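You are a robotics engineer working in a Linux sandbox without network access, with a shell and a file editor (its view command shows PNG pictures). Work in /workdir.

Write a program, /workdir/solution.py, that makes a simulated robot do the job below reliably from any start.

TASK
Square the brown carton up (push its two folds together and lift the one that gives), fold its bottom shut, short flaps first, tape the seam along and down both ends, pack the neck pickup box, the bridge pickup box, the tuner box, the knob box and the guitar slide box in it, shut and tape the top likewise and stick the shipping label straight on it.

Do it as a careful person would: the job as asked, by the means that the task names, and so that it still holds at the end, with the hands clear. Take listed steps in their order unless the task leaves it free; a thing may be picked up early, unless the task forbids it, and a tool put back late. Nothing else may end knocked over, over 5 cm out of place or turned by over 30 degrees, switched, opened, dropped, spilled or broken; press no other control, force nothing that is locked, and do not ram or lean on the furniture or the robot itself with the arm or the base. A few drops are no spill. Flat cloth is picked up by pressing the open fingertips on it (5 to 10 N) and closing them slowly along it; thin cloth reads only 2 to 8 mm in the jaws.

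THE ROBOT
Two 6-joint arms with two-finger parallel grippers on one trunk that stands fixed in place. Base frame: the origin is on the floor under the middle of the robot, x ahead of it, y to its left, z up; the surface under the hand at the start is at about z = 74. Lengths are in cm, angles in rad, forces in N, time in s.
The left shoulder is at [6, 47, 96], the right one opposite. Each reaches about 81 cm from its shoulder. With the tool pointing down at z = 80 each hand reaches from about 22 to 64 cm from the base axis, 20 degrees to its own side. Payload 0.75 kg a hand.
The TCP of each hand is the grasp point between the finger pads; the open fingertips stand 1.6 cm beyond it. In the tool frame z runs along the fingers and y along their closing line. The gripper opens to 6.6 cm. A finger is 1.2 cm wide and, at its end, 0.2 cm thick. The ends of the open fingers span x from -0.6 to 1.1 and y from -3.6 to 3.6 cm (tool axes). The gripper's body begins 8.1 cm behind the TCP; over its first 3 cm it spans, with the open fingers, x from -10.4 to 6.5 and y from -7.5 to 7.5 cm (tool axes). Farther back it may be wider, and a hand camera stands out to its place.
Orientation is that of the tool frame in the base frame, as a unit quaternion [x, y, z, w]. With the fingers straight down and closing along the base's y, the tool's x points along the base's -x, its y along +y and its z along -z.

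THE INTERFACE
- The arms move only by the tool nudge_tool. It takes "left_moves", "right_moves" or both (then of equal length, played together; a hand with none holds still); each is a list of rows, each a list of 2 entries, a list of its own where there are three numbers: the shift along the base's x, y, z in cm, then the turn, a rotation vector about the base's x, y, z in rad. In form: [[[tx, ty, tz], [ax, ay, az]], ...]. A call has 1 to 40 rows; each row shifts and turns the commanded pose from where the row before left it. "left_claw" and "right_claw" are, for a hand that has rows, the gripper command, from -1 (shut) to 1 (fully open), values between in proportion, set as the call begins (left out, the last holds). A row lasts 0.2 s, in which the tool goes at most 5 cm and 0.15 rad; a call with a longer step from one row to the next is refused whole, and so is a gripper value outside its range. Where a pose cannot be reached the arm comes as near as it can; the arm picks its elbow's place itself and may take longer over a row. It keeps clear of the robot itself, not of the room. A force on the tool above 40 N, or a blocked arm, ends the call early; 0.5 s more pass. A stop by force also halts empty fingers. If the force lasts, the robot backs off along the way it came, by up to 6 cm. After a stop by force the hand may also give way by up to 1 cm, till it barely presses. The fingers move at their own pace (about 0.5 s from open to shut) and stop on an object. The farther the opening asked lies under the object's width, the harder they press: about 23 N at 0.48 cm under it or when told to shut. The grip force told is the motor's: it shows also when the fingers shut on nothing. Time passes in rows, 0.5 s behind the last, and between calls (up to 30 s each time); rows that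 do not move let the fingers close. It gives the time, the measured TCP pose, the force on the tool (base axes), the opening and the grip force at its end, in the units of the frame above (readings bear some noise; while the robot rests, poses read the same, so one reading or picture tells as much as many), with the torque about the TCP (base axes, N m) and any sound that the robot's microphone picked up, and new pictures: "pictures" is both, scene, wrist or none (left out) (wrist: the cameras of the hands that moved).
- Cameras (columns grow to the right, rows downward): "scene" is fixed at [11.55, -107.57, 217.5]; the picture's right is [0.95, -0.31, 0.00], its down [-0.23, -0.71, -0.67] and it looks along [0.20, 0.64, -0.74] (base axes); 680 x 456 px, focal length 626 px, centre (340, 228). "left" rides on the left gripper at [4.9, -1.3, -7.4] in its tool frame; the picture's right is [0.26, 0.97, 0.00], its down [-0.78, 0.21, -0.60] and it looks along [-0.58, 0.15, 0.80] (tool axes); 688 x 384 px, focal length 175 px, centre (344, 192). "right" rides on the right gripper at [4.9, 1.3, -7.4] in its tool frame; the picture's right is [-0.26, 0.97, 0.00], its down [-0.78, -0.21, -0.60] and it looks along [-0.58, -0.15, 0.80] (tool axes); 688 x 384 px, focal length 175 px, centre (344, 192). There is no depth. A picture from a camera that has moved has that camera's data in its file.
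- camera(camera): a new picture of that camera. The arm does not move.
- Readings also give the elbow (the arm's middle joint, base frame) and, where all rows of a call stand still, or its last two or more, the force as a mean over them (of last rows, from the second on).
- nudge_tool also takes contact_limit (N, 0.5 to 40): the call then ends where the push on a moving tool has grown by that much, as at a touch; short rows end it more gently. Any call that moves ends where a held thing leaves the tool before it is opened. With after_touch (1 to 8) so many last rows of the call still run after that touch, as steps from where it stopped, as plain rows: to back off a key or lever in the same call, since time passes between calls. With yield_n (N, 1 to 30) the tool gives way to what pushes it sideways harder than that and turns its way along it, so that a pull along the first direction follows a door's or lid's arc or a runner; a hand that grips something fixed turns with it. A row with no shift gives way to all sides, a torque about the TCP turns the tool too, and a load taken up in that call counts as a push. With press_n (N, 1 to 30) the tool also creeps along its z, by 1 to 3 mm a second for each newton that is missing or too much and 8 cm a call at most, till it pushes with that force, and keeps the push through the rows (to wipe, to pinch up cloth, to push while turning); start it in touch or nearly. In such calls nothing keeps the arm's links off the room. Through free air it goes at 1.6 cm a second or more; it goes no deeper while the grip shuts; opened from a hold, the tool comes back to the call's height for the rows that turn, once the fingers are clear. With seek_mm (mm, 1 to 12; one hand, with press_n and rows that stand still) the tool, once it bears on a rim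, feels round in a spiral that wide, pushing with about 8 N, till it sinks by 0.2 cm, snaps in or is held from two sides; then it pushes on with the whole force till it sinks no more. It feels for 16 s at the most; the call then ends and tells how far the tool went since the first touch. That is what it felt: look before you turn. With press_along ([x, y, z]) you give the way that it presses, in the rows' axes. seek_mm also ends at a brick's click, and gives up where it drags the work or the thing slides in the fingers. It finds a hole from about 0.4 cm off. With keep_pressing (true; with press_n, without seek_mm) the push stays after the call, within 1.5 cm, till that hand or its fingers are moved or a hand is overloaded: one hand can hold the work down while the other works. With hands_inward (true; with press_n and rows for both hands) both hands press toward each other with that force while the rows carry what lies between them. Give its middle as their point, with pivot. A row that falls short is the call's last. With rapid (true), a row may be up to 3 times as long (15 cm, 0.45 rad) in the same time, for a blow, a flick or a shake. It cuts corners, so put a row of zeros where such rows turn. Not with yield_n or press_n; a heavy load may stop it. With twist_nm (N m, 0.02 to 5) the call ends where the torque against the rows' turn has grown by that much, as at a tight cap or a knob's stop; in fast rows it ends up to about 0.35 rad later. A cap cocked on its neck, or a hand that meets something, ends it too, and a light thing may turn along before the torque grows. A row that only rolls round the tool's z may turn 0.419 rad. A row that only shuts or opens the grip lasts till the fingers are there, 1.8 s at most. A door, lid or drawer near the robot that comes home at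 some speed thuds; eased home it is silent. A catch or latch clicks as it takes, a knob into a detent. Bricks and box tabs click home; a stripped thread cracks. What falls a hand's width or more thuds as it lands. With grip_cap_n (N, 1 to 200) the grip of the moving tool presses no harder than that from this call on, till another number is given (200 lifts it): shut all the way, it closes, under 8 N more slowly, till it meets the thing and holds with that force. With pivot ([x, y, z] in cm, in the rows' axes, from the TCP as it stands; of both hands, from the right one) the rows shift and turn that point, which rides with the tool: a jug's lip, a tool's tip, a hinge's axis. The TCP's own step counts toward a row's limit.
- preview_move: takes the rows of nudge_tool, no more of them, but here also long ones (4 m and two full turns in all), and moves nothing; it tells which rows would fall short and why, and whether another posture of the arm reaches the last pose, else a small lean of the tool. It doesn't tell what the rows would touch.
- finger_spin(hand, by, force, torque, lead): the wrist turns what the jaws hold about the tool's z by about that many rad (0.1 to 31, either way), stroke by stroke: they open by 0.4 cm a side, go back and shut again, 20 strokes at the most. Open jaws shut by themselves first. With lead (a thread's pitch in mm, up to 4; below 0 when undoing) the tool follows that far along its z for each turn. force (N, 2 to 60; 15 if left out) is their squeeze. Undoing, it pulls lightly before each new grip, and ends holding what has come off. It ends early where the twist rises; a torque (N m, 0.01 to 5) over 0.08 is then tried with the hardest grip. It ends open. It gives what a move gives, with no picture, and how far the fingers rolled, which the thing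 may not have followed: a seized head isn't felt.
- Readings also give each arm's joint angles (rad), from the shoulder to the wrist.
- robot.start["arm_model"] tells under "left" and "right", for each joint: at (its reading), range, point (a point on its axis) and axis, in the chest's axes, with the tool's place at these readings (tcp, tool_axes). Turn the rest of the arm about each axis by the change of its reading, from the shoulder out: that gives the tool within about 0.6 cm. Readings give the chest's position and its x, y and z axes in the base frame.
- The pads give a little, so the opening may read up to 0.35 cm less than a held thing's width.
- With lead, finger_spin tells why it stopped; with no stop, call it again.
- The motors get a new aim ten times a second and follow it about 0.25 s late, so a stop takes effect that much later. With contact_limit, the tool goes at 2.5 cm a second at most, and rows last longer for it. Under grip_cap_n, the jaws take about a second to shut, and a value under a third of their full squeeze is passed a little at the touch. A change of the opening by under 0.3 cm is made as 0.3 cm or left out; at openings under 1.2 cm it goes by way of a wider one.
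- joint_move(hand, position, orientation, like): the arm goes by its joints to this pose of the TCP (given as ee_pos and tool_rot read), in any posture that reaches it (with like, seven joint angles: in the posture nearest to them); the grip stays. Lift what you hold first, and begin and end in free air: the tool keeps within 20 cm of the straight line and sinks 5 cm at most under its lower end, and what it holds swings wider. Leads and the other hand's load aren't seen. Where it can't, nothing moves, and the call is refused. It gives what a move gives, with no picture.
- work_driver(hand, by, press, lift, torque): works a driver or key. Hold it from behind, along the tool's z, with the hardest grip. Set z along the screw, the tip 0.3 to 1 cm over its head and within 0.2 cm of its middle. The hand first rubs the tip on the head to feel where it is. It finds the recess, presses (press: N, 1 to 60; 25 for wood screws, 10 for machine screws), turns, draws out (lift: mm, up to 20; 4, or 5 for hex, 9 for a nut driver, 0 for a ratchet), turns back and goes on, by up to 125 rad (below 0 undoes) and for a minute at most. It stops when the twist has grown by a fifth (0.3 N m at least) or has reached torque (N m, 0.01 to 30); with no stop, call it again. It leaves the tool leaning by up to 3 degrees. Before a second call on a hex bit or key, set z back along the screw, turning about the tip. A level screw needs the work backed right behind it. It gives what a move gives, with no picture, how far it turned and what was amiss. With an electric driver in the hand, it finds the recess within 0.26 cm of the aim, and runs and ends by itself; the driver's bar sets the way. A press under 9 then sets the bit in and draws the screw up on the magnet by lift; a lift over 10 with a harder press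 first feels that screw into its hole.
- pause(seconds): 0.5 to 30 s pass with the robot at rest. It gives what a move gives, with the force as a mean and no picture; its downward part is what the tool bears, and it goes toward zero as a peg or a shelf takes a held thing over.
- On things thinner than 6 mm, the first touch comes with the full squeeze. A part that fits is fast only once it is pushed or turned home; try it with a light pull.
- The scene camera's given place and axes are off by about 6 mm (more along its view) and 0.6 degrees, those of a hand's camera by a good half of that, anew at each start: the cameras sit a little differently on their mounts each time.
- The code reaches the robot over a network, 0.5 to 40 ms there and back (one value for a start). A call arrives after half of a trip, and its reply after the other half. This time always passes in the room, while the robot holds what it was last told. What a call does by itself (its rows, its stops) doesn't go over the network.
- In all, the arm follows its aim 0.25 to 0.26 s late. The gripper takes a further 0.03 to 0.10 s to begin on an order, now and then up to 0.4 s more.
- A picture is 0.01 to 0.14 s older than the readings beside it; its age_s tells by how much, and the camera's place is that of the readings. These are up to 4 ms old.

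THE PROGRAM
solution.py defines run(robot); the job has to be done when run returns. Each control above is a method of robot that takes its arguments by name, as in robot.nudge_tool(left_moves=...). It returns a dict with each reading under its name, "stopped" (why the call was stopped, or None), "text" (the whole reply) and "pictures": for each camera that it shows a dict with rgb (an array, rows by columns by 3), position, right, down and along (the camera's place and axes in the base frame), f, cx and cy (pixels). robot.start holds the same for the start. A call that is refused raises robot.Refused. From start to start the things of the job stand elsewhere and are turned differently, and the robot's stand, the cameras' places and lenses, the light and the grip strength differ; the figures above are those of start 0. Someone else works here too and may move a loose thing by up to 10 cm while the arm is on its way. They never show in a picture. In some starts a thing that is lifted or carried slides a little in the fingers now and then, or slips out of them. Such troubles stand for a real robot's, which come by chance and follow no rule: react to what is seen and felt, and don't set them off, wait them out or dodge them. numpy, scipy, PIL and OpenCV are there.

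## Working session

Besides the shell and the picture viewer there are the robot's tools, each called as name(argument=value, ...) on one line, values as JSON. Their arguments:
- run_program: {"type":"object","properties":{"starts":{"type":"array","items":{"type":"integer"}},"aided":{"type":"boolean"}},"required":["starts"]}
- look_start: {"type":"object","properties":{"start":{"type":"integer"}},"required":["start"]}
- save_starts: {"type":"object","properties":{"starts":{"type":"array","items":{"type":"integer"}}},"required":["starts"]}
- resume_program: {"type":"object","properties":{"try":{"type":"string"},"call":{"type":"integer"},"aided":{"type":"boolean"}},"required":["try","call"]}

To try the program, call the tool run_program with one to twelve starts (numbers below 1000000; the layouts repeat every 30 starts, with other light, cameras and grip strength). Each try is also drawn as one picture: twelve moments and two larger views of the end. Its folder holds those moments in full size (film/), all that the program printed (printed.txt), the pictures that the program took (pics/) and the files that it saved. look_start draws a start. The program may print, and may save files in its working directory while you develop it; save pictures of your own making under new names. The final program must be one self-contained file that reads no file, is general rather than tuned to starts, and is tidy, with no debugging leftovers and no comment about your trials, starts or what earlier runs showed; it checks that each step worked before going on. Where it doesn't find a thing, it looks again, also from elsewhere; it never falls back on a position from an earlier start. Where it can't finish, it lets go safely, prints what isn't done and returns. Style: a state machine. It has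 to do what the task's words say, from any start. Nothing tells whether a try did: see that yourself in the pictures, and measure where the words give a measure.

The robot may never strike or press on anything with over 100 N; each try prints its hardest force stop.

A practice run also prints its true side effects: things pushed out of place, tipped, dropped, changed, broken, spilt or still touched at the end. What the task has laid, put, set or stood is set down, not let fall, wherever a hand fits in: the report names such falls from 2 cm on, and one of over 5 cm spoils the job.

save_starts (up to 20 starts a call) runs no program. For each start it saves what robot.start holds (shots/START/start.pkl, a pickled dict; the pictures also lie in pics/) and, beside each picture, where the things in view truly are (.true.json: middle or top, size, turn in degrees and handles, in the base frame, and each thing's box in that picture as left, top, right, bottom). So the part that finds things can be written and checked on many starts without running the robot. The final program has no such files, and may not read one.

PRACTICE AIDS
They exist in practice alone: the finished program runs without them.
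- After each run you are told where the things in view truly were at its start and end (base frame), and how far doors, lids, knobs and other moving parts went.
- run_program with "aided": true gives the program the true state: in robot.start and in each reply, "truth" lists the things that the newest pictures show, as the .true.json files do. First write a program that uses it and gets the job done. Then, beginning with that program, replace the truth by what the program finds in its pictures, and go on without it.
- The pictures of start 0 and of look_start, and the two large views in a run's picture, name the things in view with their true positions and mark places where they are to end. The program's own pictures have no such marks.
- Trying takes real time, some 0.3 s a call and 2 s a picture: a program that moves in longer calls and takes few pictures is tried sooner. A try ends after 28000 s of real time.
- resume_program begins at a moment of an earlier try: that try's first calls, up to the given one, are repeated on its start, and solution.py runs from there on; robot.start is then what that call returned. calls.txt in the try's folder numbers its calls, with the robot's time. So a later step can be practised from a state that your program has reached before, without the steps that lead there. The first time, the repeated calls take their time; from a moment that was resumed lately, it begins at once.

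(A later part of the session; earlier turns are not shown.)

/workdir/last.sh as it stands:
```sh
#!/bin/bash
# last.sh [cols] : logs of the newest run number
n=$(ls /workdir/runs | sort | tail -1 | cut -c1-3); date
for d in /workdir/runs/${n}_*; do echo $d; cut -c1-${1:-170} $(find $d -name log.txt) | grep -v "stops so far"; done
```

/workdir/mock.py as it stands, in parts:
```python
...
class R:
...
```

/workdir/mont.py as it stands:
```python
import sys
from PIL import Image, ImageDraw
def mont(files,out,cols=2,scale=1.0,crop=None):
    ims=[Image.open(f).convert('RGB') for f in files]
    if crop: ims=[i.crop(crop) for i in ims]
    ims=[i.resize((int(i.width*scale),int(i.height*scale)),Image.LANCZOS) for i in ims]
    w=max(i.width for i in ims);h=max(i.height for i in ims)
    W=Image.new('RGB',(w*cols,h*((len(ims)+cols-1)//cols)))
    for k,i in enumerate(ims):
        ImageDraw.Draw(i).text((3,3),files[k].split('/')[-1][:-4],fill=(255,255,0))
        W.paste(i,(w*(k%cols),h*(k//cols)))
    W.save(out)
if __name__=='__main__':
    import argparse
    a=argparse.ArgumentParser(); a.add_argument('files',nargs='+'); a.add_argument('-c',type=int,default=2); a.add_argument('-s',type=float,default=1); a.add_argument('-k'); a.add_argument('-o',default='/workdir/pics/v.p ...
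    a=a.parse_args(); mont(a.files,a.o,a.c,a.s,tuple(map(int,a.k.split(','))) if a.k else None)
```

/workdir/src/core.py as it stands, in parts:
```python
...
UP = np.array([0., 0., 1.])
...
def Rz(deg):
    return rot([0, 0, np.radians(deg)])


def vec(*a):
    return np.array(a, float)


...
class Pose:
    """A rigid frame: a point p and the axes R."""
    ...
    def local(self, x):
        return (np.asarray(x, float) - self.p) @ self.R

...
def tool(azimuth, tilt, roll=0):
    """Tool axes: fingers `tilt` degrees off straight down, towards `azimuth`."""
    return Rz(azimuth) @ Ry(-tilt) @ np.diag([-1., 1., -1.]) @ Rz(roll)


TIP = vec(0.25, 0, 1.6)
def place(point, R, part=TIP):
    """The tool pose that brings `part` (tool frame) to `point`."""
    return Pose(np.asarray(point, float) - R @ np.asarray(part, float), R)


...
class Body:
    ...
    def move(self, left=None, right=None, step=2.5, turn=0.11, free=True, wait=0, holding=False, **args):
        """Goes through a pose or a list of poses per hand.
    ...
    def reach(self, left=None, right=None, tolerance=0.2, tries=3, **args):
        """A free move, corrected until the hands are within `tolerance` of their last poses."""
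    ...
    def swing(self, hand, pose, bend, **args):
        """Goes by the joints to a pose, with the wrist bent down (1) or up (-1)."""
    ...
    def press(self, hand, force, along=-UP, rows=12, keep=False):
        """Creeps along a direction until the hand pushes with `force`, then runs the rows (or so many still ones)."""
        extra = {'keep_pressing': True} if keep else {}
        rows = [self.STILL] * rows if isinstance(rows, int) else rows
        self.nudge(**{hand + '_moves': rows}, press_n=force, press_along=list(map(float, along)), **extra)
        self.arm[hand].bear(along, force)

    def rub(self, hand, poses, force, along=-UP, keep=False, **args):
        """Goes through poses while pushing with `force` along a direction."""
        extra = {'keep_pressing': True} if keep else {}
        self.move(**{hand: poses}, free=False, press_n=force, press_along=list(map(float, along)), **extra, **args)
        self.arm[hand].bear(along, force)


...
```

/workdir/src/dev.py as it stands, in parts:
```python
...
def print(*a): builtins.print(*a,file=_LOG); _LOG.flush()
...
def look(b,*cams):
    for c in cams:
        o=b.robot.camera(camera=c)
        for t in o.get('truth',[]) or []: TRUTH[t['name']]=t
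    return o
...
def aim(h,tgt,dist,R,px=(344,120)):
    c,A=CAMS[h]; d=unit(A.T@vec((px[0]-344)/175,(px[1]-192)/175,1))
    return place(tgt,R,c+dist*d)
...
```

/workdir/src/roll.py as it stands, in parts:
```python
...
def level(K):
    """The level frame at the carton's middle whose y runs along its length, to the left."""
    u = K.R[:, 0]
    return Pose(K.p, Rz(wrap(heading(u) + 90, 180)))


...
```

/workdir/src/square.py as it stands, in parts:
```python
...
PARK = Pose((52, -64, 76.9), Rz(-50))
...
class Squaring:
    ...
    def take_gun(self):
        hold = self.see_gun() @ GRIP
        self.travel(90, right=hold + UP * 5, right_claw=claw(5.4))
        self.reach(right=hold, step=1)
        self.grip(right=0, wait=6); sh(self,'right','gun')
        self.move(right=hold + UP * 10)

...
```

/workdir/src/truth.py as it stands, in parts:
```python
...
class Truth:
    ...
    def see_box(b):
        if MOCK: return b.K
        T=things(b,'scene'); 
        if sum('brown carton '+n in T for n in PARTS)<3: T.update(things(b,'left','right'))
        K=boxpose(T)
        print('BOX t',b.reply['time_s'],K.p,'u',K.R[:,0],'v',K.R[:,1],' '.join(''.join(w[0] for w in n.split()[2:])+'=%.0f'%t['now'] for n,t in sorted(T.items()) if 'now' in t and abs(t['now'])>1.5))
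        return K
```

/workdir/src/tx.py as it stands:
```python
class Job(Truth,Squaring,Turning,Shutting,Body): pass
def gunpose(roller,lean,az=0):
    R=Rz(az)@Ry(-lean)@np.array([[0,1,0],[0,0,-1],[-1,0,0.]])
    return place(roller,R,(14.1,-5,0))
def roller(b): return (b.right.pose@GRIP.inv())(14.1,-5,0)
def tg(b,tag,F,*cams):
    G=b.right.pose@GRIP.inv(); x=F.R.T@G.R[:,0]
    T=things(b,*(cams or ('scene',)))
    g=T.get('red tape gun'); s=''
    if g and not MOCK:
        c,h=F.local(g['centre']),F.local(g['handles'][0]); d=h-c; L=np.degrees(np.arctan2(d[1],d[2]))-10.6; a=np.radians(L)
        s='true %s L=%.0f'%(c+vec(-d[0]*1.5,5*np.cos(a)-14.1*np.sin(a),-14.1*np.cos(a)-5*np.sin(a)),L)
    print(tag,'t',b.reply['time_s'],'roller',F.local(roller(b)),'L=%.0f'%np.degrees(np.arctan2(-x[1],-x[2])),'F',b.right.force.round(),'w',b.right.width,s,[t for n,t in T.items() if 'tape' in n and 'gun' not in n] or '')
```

```bash
cd /workdir; ./last.sh 200
```

```text
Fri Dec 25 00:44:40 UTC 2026
/workdir/runs/065_start7
BOX t 162.6 [43.29 -0.86 87.13] u [-0.08 -1.    0.  ] v [-0. -0. -1.] bbf=90 bw=89 fbf=88 ftf=-3 lbf=90 lw=91 rbf=90 rw=91
BOX t 168.9 [44.12 -1.1  87.07] u [-0.07 -1.    0.  ] v [-0.01 -0.   -1.  ] bbf=90 bw=88 fbf=90 ftf=-2 lbf=90 lw=92 rbf=90 rw=92
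[0.42 4.32 5.81] -4.1842110960346455
BOX t 171.4 [42.96 -3.95 87.12] u [-0.03 -1.    0.  ] v [-0. -0. -1.] bbf=89 bw=88 fbf=89 lbf=90 lw=92 rbf=90 rw=92
[0.64 3.01 5.96] -1.9598931978287342
BOX t 173.2 [42.78 -5.68 87.12] u [ 0. -1. -0.] v [ 0.  0. -1.] bbf=90 bw=88 fbf=90 lbf=90 lw=92 rbf=90 rw=92
[0.77 2.17 5.89] 0.12105491413652202
BOX t 174.9 [42.41 -7.88 87.12] u [ 0.05 -1.   -0.  ] v [-0.  0. -1.] bbf=90 bw=88 fbf=90 lbf=90 lw=92 rbf=90 rw=92
[0.88 1.4  5.91] 2.76193628974238
BOX t 176.5 [42.46 -7.88 87.12] u [ 0.05 -1.   -0.  ] v [-0.  0. -1.] bbf=90 bw=88 fbf=90 lbf=90 lw=92 rbf=90 rw=92
gun r tip [ 48.34 -62.61  74.99] F [ 7. -2. -3.] w 2.21
lifted t 191.2 roller [ 11.73 -70.55  13.98] L=88 F [  3.  -1. -10.] w 2.17 true [ 17.29 -66.7    3.35] L=67 
[ 52.22 -63.8  101.35] {'name': 'red tape gun', 'centre': [51.7, -63.1, 100.5], 'size': [30.7, 12.5, 5.8], 'yaw': -48.0, 'tilt': 8, 'foot_top_z': [95.3, 105.7], 'handles': [[44.2, -57.3, 101.8]]}
[-0.01 -0.34  2.12  0.67  0.63 -0.2 ]
near t 196.6 roller [ -1.17 -20.16   6.15] L=-30 F [ 9.  0. -2.] w 2.17 true [  0.18 -20.79   6.03] L=-28 
wall -30 t 200.8 roller [ -0.4  -11.72  -0.8 ] L=-28 F [-7. -4. -4.] w 2.17 true [  1.16 -12.65  -0.97] L=-26 
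up t 202.2 roller [ -0.17 -11.4   -0.07] L=-27 F [-3. -4. -8.] w 2.17 true [  1.46 -12.62  -0.31] L=-24 
wall -45 t 207.2 roller [  0.36 -12.19  -0.08] L=-44 F [-1. -5. -2.] w 2.17 true [  2.47 -12.74   0.16] L=-42 
up t 208.5 roller [  0.02 -12.2   -0.06] L=-43 F [  3.  -5. -12.] w 2.17 true [  1.96 -12.69   0.16] L=-41 
wall -60 t 213.3 roller [  0.56 -12.21   0.39] L=-59 F [ 5. -6. -7.] w 2.17 true [  2.59 -12.7    0.75] L=-58 
up t 214.6 roller [  0.34 -12.16   0.88] L=-58 F [  3.  -5. -13.] w 2.17 true [  2.38 -12.79   1.01] L=-56 
wall -75 t 219.4 roller [  1.18 -12.2    0.48] L=-75 F [ 3. -4. -7.] w 2.17 true [  3.52 -12.8    0.83] L=-73 
up t 220.7 roller [  1.43 -12.19   1.28] L=-74 F [  6.  -6. -15.] w 2.17 true [  3.36 -12.78   1.38] L=-72 
up t 223.2 roller [  1.45 -12.23   3.69] L=-74 F [  6.  -5. -14.] w 2.17 true [  3.66 -12.8    3.82] L=-73 
BOX t 223.2 [42.45 -8.   87.12] u [ 0.05 -1.    0.  ] v [-0. -0. -1.] bbf=90 bw=88 fbf=90 lbf=90 lw=92 rbf=90 rw=92
edge t 235.9 roller [-0.12 -9.85  5.86] L=-0 F [-4. -7. -6.] w 2.17 true [  2.25 -11.11   6.38] L=2 
top t 238.9 roller [ 0.42 -9.98  5.65] L=0 F [-0. -1.  6.] w 2.17 true [  2.69 -11.38   6.13] L=3 
along t 242.2 roller [ 2.52 -7.23  5.08] L=5 F [ -3. -15.   5.] w 2.4 true [  3.51 -11.4    6.03] L=18 
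BOX t 242.2 [42.45 -7.98 87.12] u [ 0.05 -1.   -0.  ] v [-0.  0. -1.] bbf=90 bw=88 fbf=90 lbf=90 lw=92 rbf=90 rw=92
tip -12 t 243.5 roller [ 0.76 -7.45  6.08] L=-11 F [ 5. -9. 13.] w 2.42 true [  1.75 -12.15   5.69] L=2 
tip -24 t 244.4 roller [ 1.43 -7.48  7.2 ] L=-25 F [  1. -11.  19.] w 2.48 true [  1.9  -12.32   5.52] L=-10 
  TXT ['heard: rip']
tip -36 t 245.6 roller [-1.13 -7.51  3.07] L=-33 F [ 3. -6.  0.] w 2.75 true [ -0.56 -12.68   0.23] L=-15 
tip -48 t 246.9 roller [-0.44 -8.44  2.01] L=-43 F [ -0. -15.   0.] w 2.75 true [  0.11 -12.68  -1.01] L=-26 
STOP stopped in row 8 (right hand): the arm was blocked; the commanded pose is now the measured
FAILED Failed('stopped in row 8 (right hand): the arm was blocked; the commanded pose is now the measured one')
BOX t 249.3 [42.36 -7.9  87.13] u [ 0.05 -1.    0.  ] v [-0. -0. -1.] bbf=88 bw=88 fbf=89 lbf=90 lw=92 rw=92
```

```bash
cd /workdir; cd runs/065_start7; ls pics | grep png | tr '\n' ' '; cd pics; python3 ../../../mont.py $(ls *scene.png | tail -9 | head -8) $(ls *scene.png | tail -1) -c 3 -s 2.4 -k 220,100,480,340
```

```text
140_scene.png 141_scene.png 144_scene.png 146_scene.png 148_scene.png 150_scene.png 152_scene.png 160_scene.png 161_scene.png 162_right.png 164_scene.png 167_scene.png 169_scene.png 173_scene.png 175_scene.png 179_scene.png 181_scene.png 185_scene.png 187_scene.png 190_scene.png 191_scene.png 195_scene.png 197_scene.png 199_scene.png 200_scene.png 202_scene.png 203_left.png 205_scene.png 206_left.png 208_scene.png 209_left.png 211_scene.png 212_left.png 214_scene.png 
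```

View /workdir/pics/v.png

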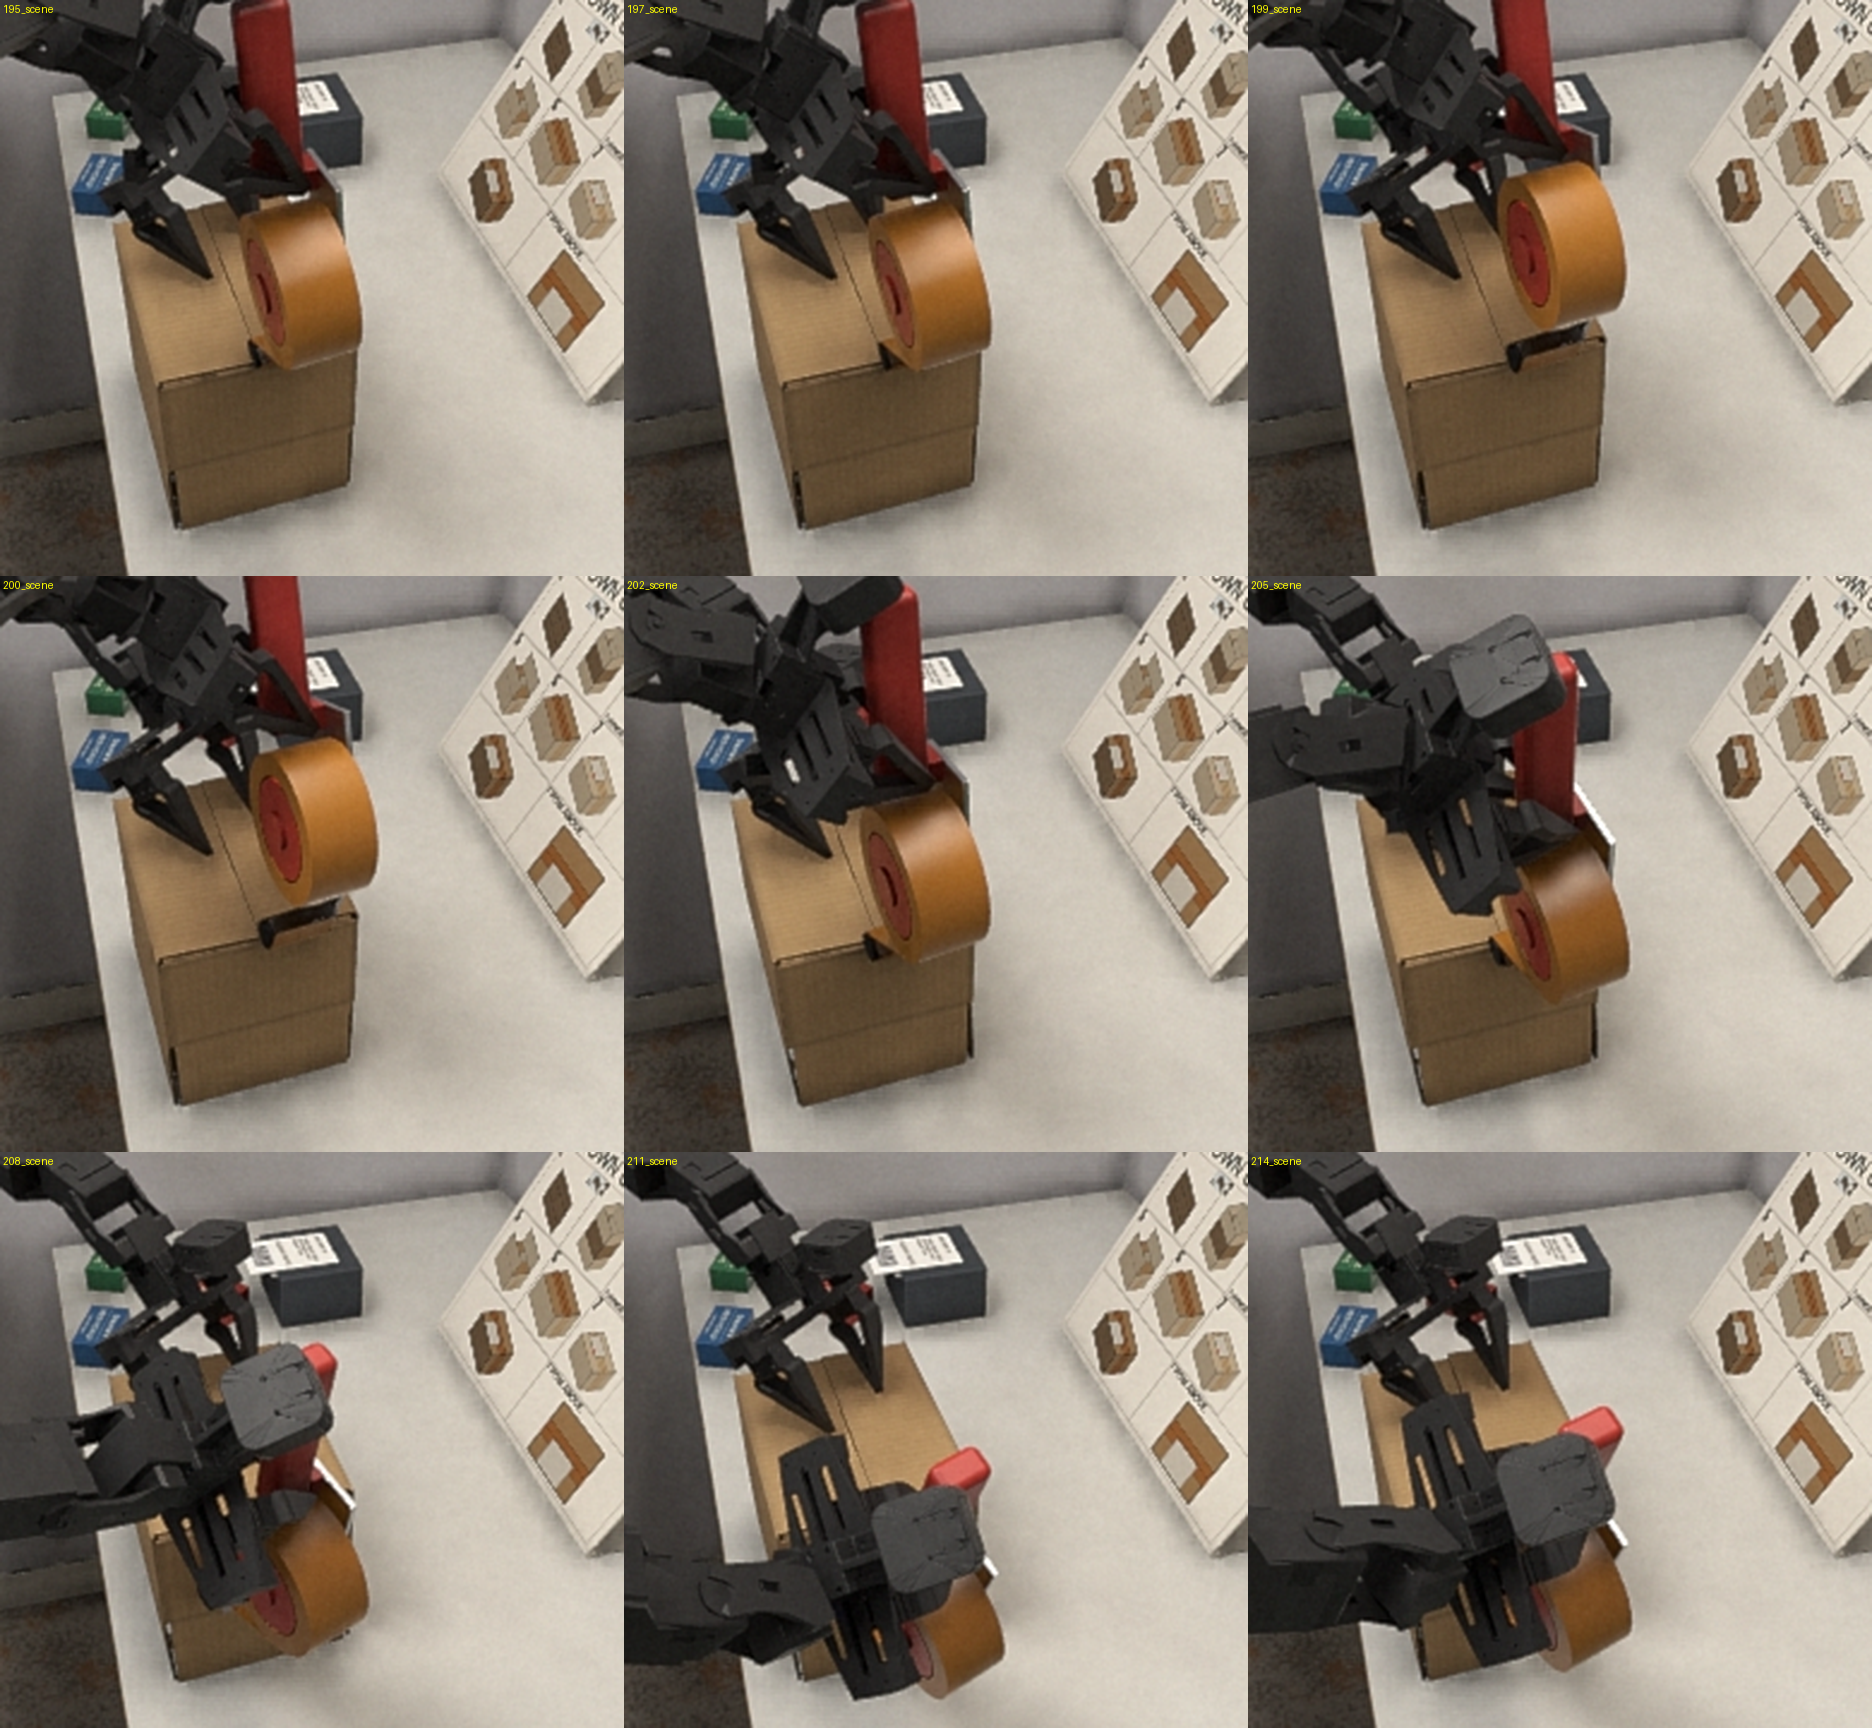

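View /workdir/runs/065_start7/film.png

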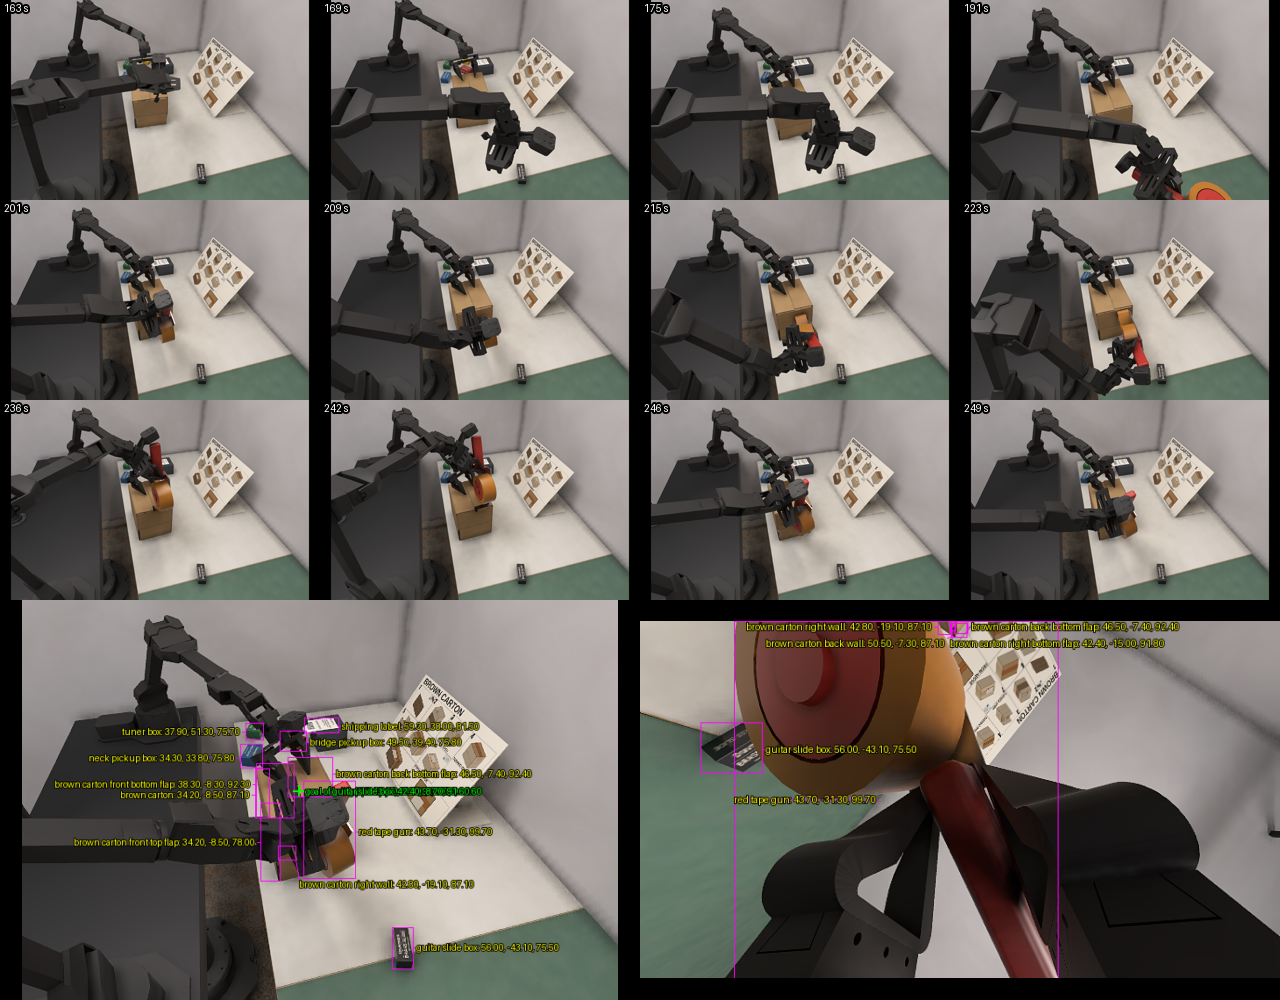

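```bash
cd /workdir; grep -n "" runs/065_start7/calls.txt | sed -n 128,182p | awk '{printf "%s %s %s; ", $1,$2,$4}'
```

```text
128:128 191.2 nudge_tool; 129:129 191.2 camera; 130:130 191.2 camera; 131:131 191.2 camera; 132:132 196.6 nudge_tool; 133:133 196.6 camera; 134:134 197.9 nudge_tool; 135:135 200.8 nudge_tool; 136:136 200.8 camera; 137:137 202.2 nudge_tool; 138:138 202.2 camera; 139:139 202.9 nudge_tool; 140:140 204.3 nudge_tool; 141:141 207.2 nudge_tool; 142:142 207.2 camera; 143:143 208.5 nudge_tool; 144:144 208.5 camera; 145:145 209.2 nudge_tool; 146:146 210.4 nudge_tool; 147:147 213.3 nudge_tool; 148:148 213.3 camera; 149:149 214.6 nudge_tool; 150:150 214.6 camera; 151:151 215.3 nudge_tool; 152:152 216.5 nudge_tool; 153:153 219.4 nudge_tool; 154:154 219.4 camera; 155:155 220.7 nudge_tool; 156:156 220.7 camera; 157:157 221.4 nudge_tool; 158:158 223.2 nudge_tool; 159:159 223.2 camera; 160:160 223.2 camera; 161:161 232.0 nudge_tool; 162:162 235.9 nudge_tool; 163:163 236.0 camera; 164:164 238.9 nudge_tool; 165:165 238.9 camera; 166:166 242.2 nudge_tool; 167:167 242.2 camera; 168:168 242.2 camera; 169:169 243.5 nudge_tool; 170:170 243.5 camera; 171:171 243.5 camera; 172:172 244.4 nudge_tool; 173:173 244.4 camera; 174:174 244.4 camera; 175:175 245.6 nudge_tool; 176:176 245.6 camera; 177:177 245.6 camera; 178:178 246.9 nudge_tool; 179:179 246.9 camera; 180:180 247.0 camera; 181:181 249.3 nudge_tool; 182:182 249.3 camera; 
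```

```bash
cd /workdir; cat >> src/tx.py <<'E'
    return None if not s else c+vec(-d[0]*1.5,5*np.cos(a)-14.1*np.sin(a),-14.1*np.cos(a)-5*np.sin(a))-F.local(roller(b))
def heard(b): return ' '.join(l for l in b.reply['text'].split('\n') if l.startswith('heard'))
E
cat > src/t2.py <<'E'
GRIP=place((-4.6,-1.76,-.9),tool(0,40,180),(0,0,0))
def run(robot):
    b=Job(robot); b.K=Pose((42.4,-7.9,87.1),Rz(-87))
    try:
        F=level(b.see_box()); off=vec(0,0,0)
        def cal(tag,*c):
            o=tg(b,tag,F,*c)
            if o is not None: off[:]=o-(.5,0,0)
        at=lambda y,z,lean:F@gunpose(vec(0,y,z)-off,lean,-90)@GRIP
        b.reach(right=at(-15,1,-22)); cal('near')
        b.reach(right=at(-13.5,1,-22)); cal('near')
        b.move(right=at(-12.6,1,-22),step=.4,free=False); cal('touch')
        b.move(right=at(-12.0,1,-22),step=.4,free=False); tg(b,'push',F)
        b.move(right=at(-11.4,1,-22),step=.4,free=False); tg(b,'push',F)
        b.move(right=at(-11.6,3.5,-22),step=.4,free=False); tg(b,'up',F)
        b.move(right=[at(-11.8,5,-22),at(-11.6,6.3,-15),at(-10.5,6.9,-8),at(-9,6.6,-4)],step=.4,free=False); cal('edge')
        b.move(right=[at(-8,6.2,-4),at(-5,6.2,-4)],step=.4,free=False); cal('top'); b.see_box()
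        for L in (-16,-28,-38):
            b.move(right=at(-5,6.3,L),free=False); cal('tip %d'%L,'scene','left')
        b.move(right=b.right.goal+UP*3,step=.5,free=False); tg(b,'lift',F); b.see_box()
    except (Failed,AssertionError) as e: print('FAILED',repr(e)); b.see_box()
E
./mk.sh src/square.py src/truth.py src/roll.py src/shut.py src/tx.py src/t2.py; RQ="[-0.01,-0.34,2.12,0.67,0.63,-0.2]" python3 mock.py 7
```

```text
mock: fast joint right ['move:244', 'nudge:223'] [ 44.16 -27.   105.75] [ 0.45 -0.27  2.2   0.36  0.19  0.4 ]
mock ok 18 calls 25 s
```

resume_program(try="065_start7", call=133, aided=true)

```text
start 7: the program ran to its end; ended at 218 s after 30 calls; force stops 0; side effects: ship carton back bottom is still touched; ship carton front bottom is still touched; ship gun is still touched; picture: runs/066_start7/film.png
truly, at the start (base frame, cm): neck pickup box middle [34.3, 33.8, 75.8], turned -113.0 degrees; brown carton inside top [44.3, 14.0, 82.3], turned -90.0 degrees; bridge pickup box middle [49.5, 39.4, 75.8], turned 130.0 degrees; tuner box middle [37.9, 51.3, 75.7], turned 65.0 degrees; knob box middle [52.6, 52.6, 75.3], turned -135.0 degrees; guitar slide box middle [56.0, -43.1, 75.5], turned 74.0 degrees; shipping label middle [59.3, 38.0, 81.5], turned -90.0 degrees; brown carton back bottom flap middle [39.7, -2.0, 75.1], turned to 0.0 degrees (shut 90.0, open 0.0); brown carton right bottom flap middle [40.1, -5.0, 74.5], turned to -0.0 degrees (shut 90.0, open 0.0); brown carton front bottom flap middle [39.7, 14.0, 74.2], turned to 0.0 degrees (shut 90.0, open 0.0); brown carton left bottom flap middle [40.1, 17.0, 74.8], turned to 0.0 degrees (shut 90.0, open 0.0); brown carton back wall middle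 [48.8, -2.0, 75.1], turned to 178.0 degrees (shut 90.0, open 0.0); brown carton right wall middle [48.8, -5.0, 74.5], turned to 2.0 degrees (shut 90.0, open 0.0); brown carton left wall middle [48.8, 17.0, 74.8], turned to 2.0 degrees (shut 90.0, open 0.0); brown carton back top flap middle [57.9, -2.0, 75.1], turned to 0.0 degrees (shut 90.0, open 0.0); brown carton right top flap middle [57.5, -5.0, 74.5], turned to -0.0 degrees (shut 90.0, open 0.0)
truly, at the end (base frame, cm): brown carton middle [34.3, -8.6, 87.1], turned -88.0 degrees; brown carton inside top [42.5, -8.3, 91.6], turned -88.0 degrees; tuner box middle [37.9, 51.3, 75.7], turned 65.0 degrees; guitar slide box middle [56.0, -43.1, 75.5], turned 74.0 degrees; shipping label middle [59.3, 38.0, 81.5], turned -90.0 degrees; brown carton back bottom flap middle [46.6, -7.5, 92.2], turned to 90.3 degrees (shut 90.0, open 0.0); brown carton left bottom flap middle [42.4, -0.9, 91.8], turned to 90.0 degrees (shut 90.0, open 0.0); brown carton front bottom flap middle [38.4, -8.4, 92.2], turned to 90.3 degrees (shut 90.0, open 0.0); red tape gun middle [43.0, -24.8, 104.3], turned 87.0 degrees; brown carton right bottom flap middle [42.5, -15.1, 91.8], turned to 90.0 degrees (shut 90.0, open 0.0); brown carton back wall middle [50.6, -7.4, 87.1], turned to 87.7 degrees (shut 90.0, open 0.0); brown carton left wall middle [42.1, 3.2, 87.1], turned to 92.3 degrees (shut 90.0, open 0.0); brown carton right wall middle [42.9, -19.2, 87.1], turned to 92.3 degrees (shut 90.0, open 0.0); brown carton back top flap middle [50.5, -7.4, 78.0], turned to 1.3 degrees (shut 90.0, open 0.0); brown carton front top flap middle [34.3, -8.6, 78.0], turned to -0.5 degrees (shut 90.0, open 0.0); brown carton right top flap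 middle [42.8, -19.2, 78.4], turned to -0.0 degrees (shut 90.0, open 0.0)
truly, parts that move: brown carton back bottom flap turns from 90 (shut) to 0 (open) degrees: 0 at the start, 0 to 90.3 on the way, 90.3 at the end; brown carton right bottom flap turns from 90 (shut) to 0 (open) degrees: -0 at the start, -0 to 90 on the way, 90 at the end; brown carton front bottom flap turns from 90 (shut) to 0 (open) degrees: 0 at the start, 0 to 90.3 on the way, 90.3 at the end; brown carton left bottom flap turns from 90 (shut) to 0 (open) degrees: 0 at the start, 0 to 90 on the way, 90 at the end; brown carton back wall turns from 90 (shut) to 0 (open) degrees: 178 at the start, 87.7 to 178 on the way, 87.7 at the end; brown carton right wall turns from 90 (shut) to 0 (open) degrees: 2 at the start, 2 to 92.3 on the way, 92.3 at the end; brown carton left wall turns from 90 (shut) to 0 (open) degrees: 2 at the start, 2 to 92.3 on the way, 92.3 at the end; brown carton back top flap turns from 90 (shut) to 0 (open) degrees: 0 at the start, 0 to 1.3 on the way, 1.3 at the end
```

```bash
cd /workdir; ./last.sh 200
```

```text
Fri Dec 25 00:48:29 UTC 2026
/workdir/runs/066_start7
BOX t 196.6 [42.46 -7.93 87.12] u [ 0.05 -1.    0.  ] v [-0. -0. -1.] bbf=90 bw=88 fbf=90 lbf=90 lw=92 rbf=90 rw=92
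near t 197.9 roller [  0.02 -14.79   1.21] L=-23 F [-0.  0.  1.] w 2.17 true [  1.55 -16.01   1.06] L=-19 
near t 198.9 roller [ -0.99 -12.42   1.03] L=-22 F [-6. -5. -6.] w 2.17 true [  0.74 -13.91   0.86] L=-18 
touch t 200.2 roller [ -1.23 -11.28   1.06] L=-21 F [-6. -5. -6.] w 2.17 true [  0.6  -12.71   0.96] L=-18 
push t 201.1 roller [ -1.22 -11.11   0.89] L=-21 F [-6. -5. -6.] w 2.17 true [  0.6  -12.75   0.77] L=-17 
push t 202.1 roller [ -1.14 -11.06   0.78] L=-20 F [-6. -7. -5.] w 2.17 true [  0.86 -12.48   0.76] L=-17 
up t 204.0 roller [ -1.09 -11.13   2.77] L=-20 F [  3.  -1. -10.] w 2.17 true [  0.8  -12.69   2.68] L=-16 
edge t 210.6 roller [-1.05 -7.35  6.77] L=-4 F [-5. -7. -8.] w 2.17 true [ 0.96 -8.95  7.19] L=-0 
top t 213.5 roller [-1.15 -3.25  6.09] L=-4 F [-4. -8. -6.] w 2.17 true [ 0.9  -4.94  6.49] L=-0 
BOX t 213.5 [42.44 -7.99 87.13] u [ 0.05 -1.    0.  ] v [-0. -0. -1.] bbf=90 bw=88 fbf=90 lbf=90 lw=92 rbf=90 rw=92
  TXT ['heard: rip']
tip -16 t 214.4 roller [-0.91 -2.93  6.45] L=-17 F [6. 6. 2.] w 2.17 true [ 1.07 -4.65  6.52] L=-13 
tip -28 t 215.4 roller [-0.59 -2.82  6.82] L=-29 F [6. 5. 1.] w 2.17 true [ 1.25 -4.46  6.55] L=-26 
tip -38 t 216.3 roller [-0.62 -3.16  7.06] L=-39 F [7. 5. 0.] w 2.17 true [ 0.88 -4.54  6.48] L=-35 
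lift t 218.1 roller [-1.06 -3.59  8.72] L=-37 F [  3.   2. -11.] w 2.17 true [ 0.46 -4.84  8.31] L=-34 
BOX t 218.1 [42.44 -7.98 87.13] u [ 0.05 -1.    0.  ] v [-0. -0. -1.] bbf=90 bw=88 fbf=90 lbf=90 lw=92 rbf=90 rw=92
```

```bash
cd /workdir; cd runs/066_start7/pics; ls | grep png | tr '\n' ' '; python3 ../../../mont.py $(ls *left.png | tail -3) $(ls *scene.png | tail -3) -c 3 -s 2.4 -k 220,100,480,340
```

```text
167_scene.png 168_scene.png 170_scene.png 172_scene.png 174_scene.png 176_scene.png 178_scene.png 180_scene.png 182_scene.png 184_scene.png 185_scene.png 187_scene.png 188_left.png 190_scene.png 191_left.png 193_scene.png 194_left.png 196_scene.png 197_scene.png 
```

View /workdir/pics/v.png

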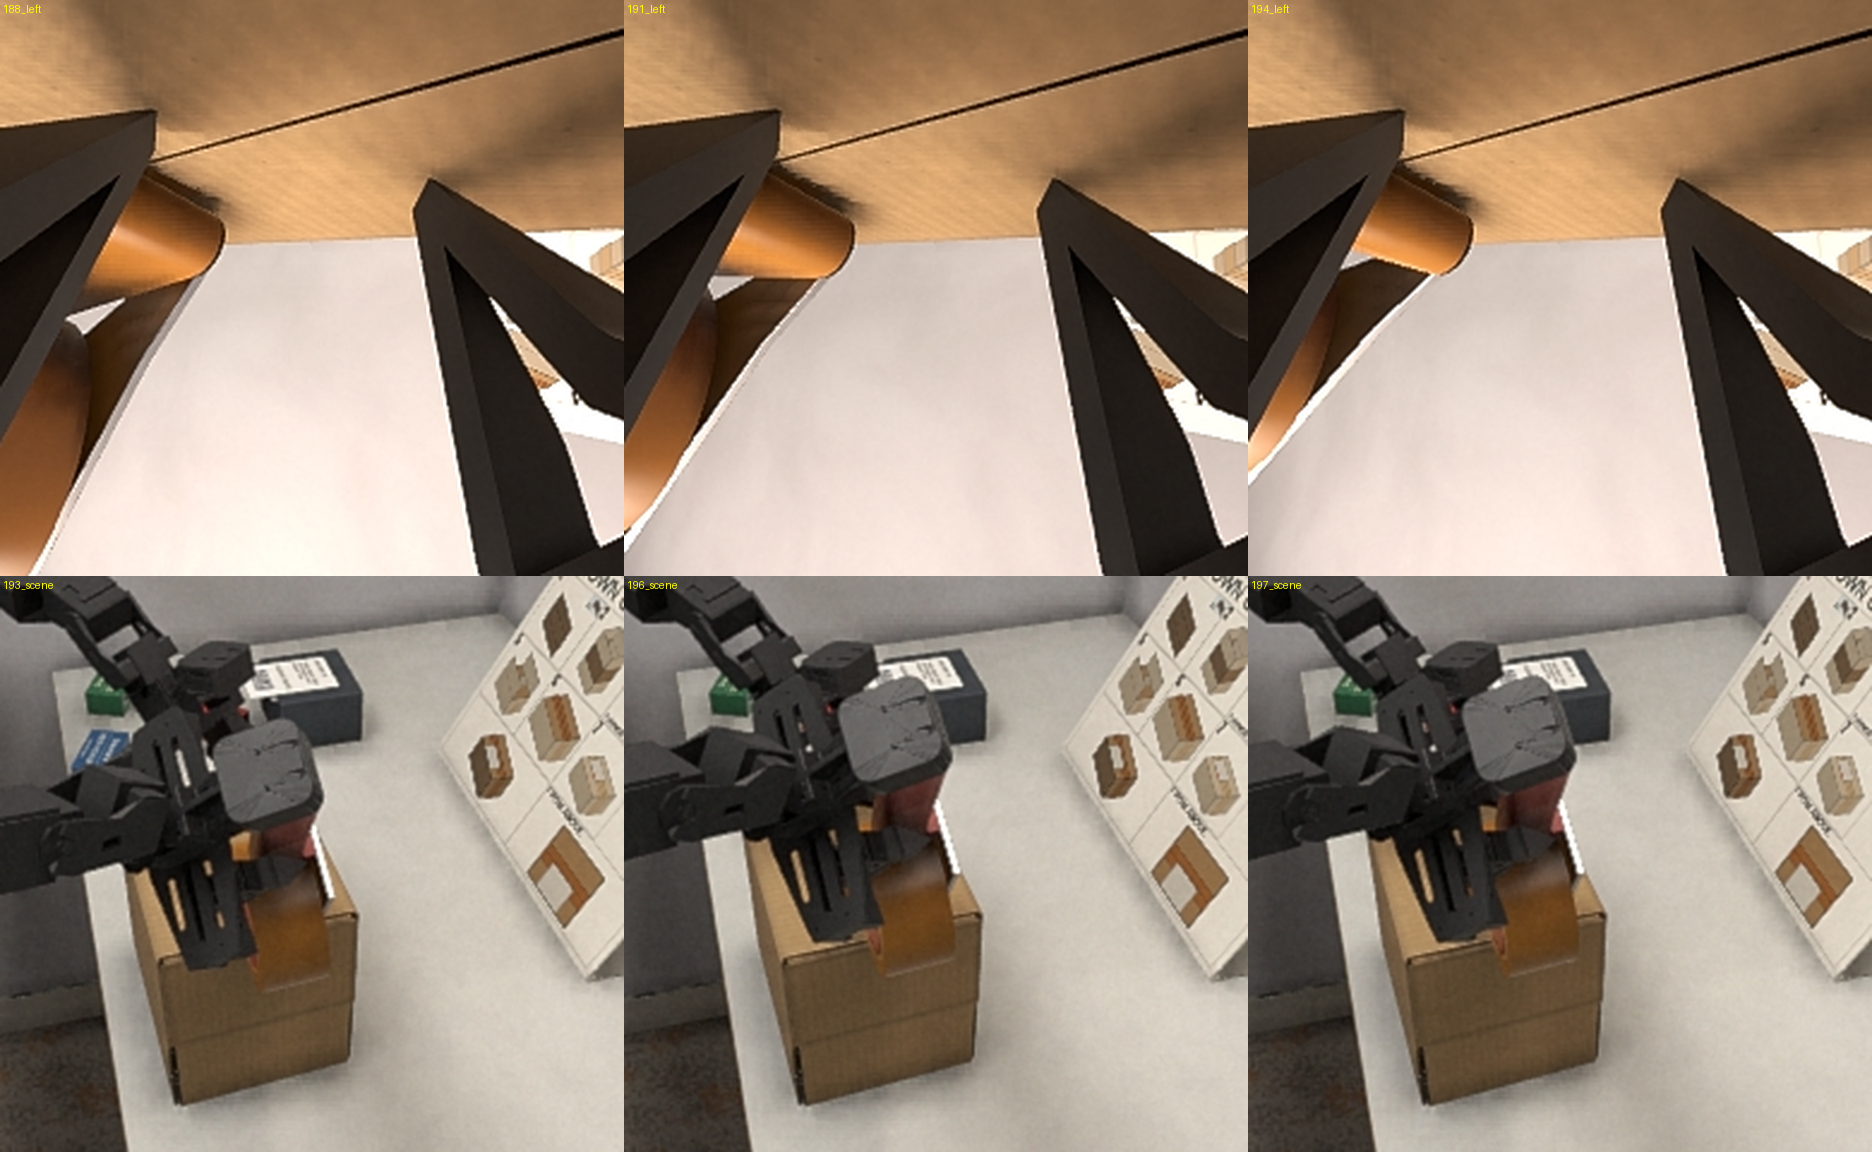

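```bash
cd /workdir; grep -n "" runs/065_start7/calls.txt | sed -n 111,128p | awk '{printf "%s %s %s; ", $1,$2,$4}'; cat > src/t2.py <<'E'
GRIP=place((-4.6,-1.76,-.9),tool(0,45,180),(0,0,0))
def run(robot):
    b=Job(robot); b.K=Pose((42.4,-7.9,87.1),Rz(-87)); b.see_gun=lambda:PARK
    try:
        F=level(b.see_box()); off=vec(0,0,0)
        N=PARK(13.2,-4.3,2.4)
        for az,t,d in ((-20,35,12),(-50,40,12),(-10,50,12)):
            P=aim('right',N,d,tool(az,t),(344,110)); print(P(TIP))
        for P in (place(PARK(18.5,-4.5,3.8),tool(-50,35)),place(PARK(15,-8,4),tool(-70,35))):
            pass
        b.move(right=place(PARK(11,-4,8),tool(-45,40)),right_claw=1); look(b,'right')
        b.move(right=place(PARK(15,-4.5,4),tool(-45,32))); look(b,'right')
        b.move(right=place(PARK(15,-4.5,9),tool(-45,35)))
        b.move(right=place(PARK(12,-5,4),tool(-75,30))); look(b,'right')
        b.move(right=place((44,-52,100),tool(-40,10)))
        b.take_gun()
        def cal(tag,*c):
            o=tg(b,tag,F,*c)
            if o is not None: off[:]=o-(.4,0,0)
        at=lambda y,z,lean:F@gunpose(vec(0,y,z)-off,lean,-90)@GRIP
        b.move(right=b.right.goal+UP*16)
        b.swing('right',at(-20,6,-60),-1); print(b.right.q); cal('near')
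        b.reach(right=at(-15,1,-60)); cal('near')
        b.reach(right=at(-13.5,1,-60)); cal('near')
        b.press('right',6,F.R[:,1],rows=8); cal('touch')
        b.press('right',10,F.R[:,1],rows=8); cal('touch')
        b.rub('right',at(-12.6,3.5,-60),8,F.R[:,1],step=.3); cal('up')
        b.move(right=at(-17,7,-60),step=.5); cal('off'); b.see_box()
    except (Failed,AssertionError) as e: print('FAILED',repr(e)); b.see_box()
E
./mk.sh src/square.py src/truth.py src/roll.py src/shut.py src/tx.py src/t2.py; RQ="[-0.1,0.1,1.5,0,1.3,0.6]" python3 mock.py 7
```

```text
111:111 162.6 camera; 112:112 167.2 nudge_tool; 113:113 168.9 nudge_tool; 114:114 168.9 camera; 115:115 171.4 nudge_tool; 116:116 171.4 camera; 117:117 173.2 nudge_tool; 118:118 173.2 camera; 119:119 174.9 nudge_tool; 120:120 174.9 camera; 121:121 176.5 nudge_tool; 122:122 176.5 camera; 123:123 183.4 nudge_tool; 124:124 185.1 nudge_tool; 125:125 185.8 nudge_tool; 126:126 187.8 nudge_tool; 127:127 189.3 nudge_tool; 128:128 191.2 nudge_tool; mock: fast joint right ['swing:292', 'move:244'] [ 51.86 -59.63 100.54] [-0.27 -0.04  2.15  0.89  0.01 -0.38]
mock ok 24 calls 49 s
```

resume_program(try="065_start7", call=122, aided=true)

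```text
start 7: the program ran to its end; ended at 211 s after 19 calls; force stops 0; side effects: ship carton back bottom is still touched; ship carton front bottom is still touched; ship gun is still touched; picture: runs/067_start7/film.png
truly, at the start (base frame, cm): neck pickup box middle [34.3, 33.8, 75.8], turned -113.0 degrees; brown carton inside top [44.3, 14.0, 82.3], turned -90.0 degrees; bridge pickup box middle [49.5, 39.4, 75.8], turned 130.0 degrees; tuner box middle [37.9, 51.3, 75.7], turned 65.0 degrees; knob box middle [52.6, 52.6, 75.3], turned -135.0 degrees; guitar slide box middle [56.0, -43.1, 75.5], turned 74.0 degrees; shipping label middle [59.3, 38.0, 81.5], turned -90.0 degrees; brown carton back bottom flap middle [39.7, -2.0, 75.1], turned to 0.0 degrees (shut 90.0, open 0.0); brown carton right bottom flap middle [40.1, -5.0, 74.5], turned to -0.0 degrees (shut 90.0, open 0.0); brown carton front bottom flap middle [39.7, 14.0, 74.2], turned to 0.0 degrees (shut 90.0, open 0.0); brown carton left bottom flap middle [40.1, 17.0, 74.8], turned to 0.0 degrees (shut 90.0, open 0.0); brown carton back wall middle [48.8, -2.0, 75.1], turned to 178.0 degrees (shut 90.0, open 0.0); brown carton right wall middle [48.8, -5.0, 74.5], turned to 2.0 degrees (shut 90.0, open 0.0); brown carton left wall middle [48.8, 17.0, 74.8], turned to 2.0 degrees (shut 90.0, open 0.0); brown carton back top flap middle [57.9, -2.0, 75.1], turned to 0.0 degrees (shut 90.0, open 0.0); brown carton right top flap middle [57.5, -5.0, 74.5], turned to -0.0 degrees (shut 90.0, open 0.0)
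truly, at the end (base frame, cm): brown carton middle [34.3, -8.6, 87.1], turned -88.0 degrees; neck pickup box middle [34.3, 33.8, 75.8], turned -113.0 degrees; brown carton inside top [42.5, -8.3, 91.6], turned -88.0 degrees; bridge pickup box middle [49.5, 39.4, 75.8], turned 130.0 degrees; tuner box middle [37.9, 51.3, 75.7], turned 65.0 degrees; shipping label middle [59.3, 38.0, 81.5], turned -90.0 degrees; brown carton back bottom flap middle [46.6, -7.5, 92.2], turned to 90.1 degrees (shut 90.0, open 0.0); brown carton left bottom flap middle [42.4, -0.9, 91.8], turned to 89.8 degrees (shut 90.0, open 0.0); brown carton front bottom flap middle [38.4, -8.4, 92.2], turned to 90.1 degrees (shut 90.0, open 0.0); red tape gun middle [53.7, -60.7, 97.5], turned 28.0 degrees; brown carton right bottom flap middle [42.5, -15.1, 91.8], turned to 89.8 degrees (shut 90.0, open 0.0); brown carton back wall middle [50.6, -7.4, 87.1], turned to 87.7 degrees (shut 90.0, open 0.0); brown carton left wall middle [42.1, 3.2, 87.1], turned to 92.3 degrees (shut 90.0, open 0.0); brown carton right wall middle [42.9, -19.1, 87.1], turned to 92.3 degrees (shut 90.0, open 0.0); brown carton front top flap middle [34.3, -8.6, 78.0], turned to -0.6 degrees (shut 90.0, open 0.0); brown carton right top flap middle [42.8, -19.1, 78.4], turned to -0.0 degrees (shut 90.0, open 0.0)
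truly, parts that move: brown carton back bottom flap turns from 90 (shut) to 0 (open) degrees: 0 at the start, 0 to 90.1 on the way, 90.1 at the end; brown carton right bottom flap turns from 90 (shut) to 0 (open) degrees: -0 at the start, -0 to 89.8 on the way, 89.8 at the end; brown carton front bottom flap turns from 90 (shut) to 0 (open) degrees: 0 at the start, 0 to 90.1 on the way, 90.1 at the end; brown carton left bottom flap turns from 90 (shut) to 0 (open) degrees: 0 at the start, 0 to 89.8 on the way, 89.8 at the end; brown carton back wall turns from 90 (shut) to 0 (open) degrees: 178 at the start, 87.7 to 178 on the way, 87.7 at the end; brown carton right wall turns from 90 (shut) to 0 (open) degrees: 2 at the start, 2 to 92.3 on the way, 92.3 at the end; brown carton left wall turns from 90 (shut) to 0 (open) degrees: 2 at the start, 2 to 92.3 on the way, 92.3 at the end; brown carton back top flap turns from 90 (shut) to 0 (open) degrees: 0 at the start, 0 to 1.4 on the way, 1.4 at the end
```

```bash
cd /workdir; ./last.sh 200; cd runs/067_start7/pics; python3 ../../../mont.py *right.png $(ls *scene.png | tail -1) -c 2 -s 1.4
```

```text
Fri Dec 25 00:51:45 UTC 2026
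/workdir/runs/067_start7
BOX t 176.5 [42.46 -7.88 87.12] u [ 0.05 -1.   -0.  ] v [-0.  0. -1.] bbf=90 bw=88 fbf=90 lbf=90 lw=92 rbf=90 rw=92
[ 57.24 -77.68  82.89]
[ 56.63 -77.35  82.9 ]
[ 56.45 -77.5   82.85]
gun r tip [ 48.8  -62.64  75.26] F [-3.  1.  0.] w 2.21
  TXT ["right hand out of reach, approached as far as the arm can: row 37 (row 37: the arm can't take that pose from this posture; short by 0.6 cm and 0.035 rad)"]
FAILED Failed('a pose is out of reach')
BOX t 210.6 [42.44 -7.99 87.13] u [ 0.05 -1.    0.  ] v [-0. -0. -1.] bbf=90 bw=88 fbf=90 lbf=90 lw=92 rbf=90 rw=92
```

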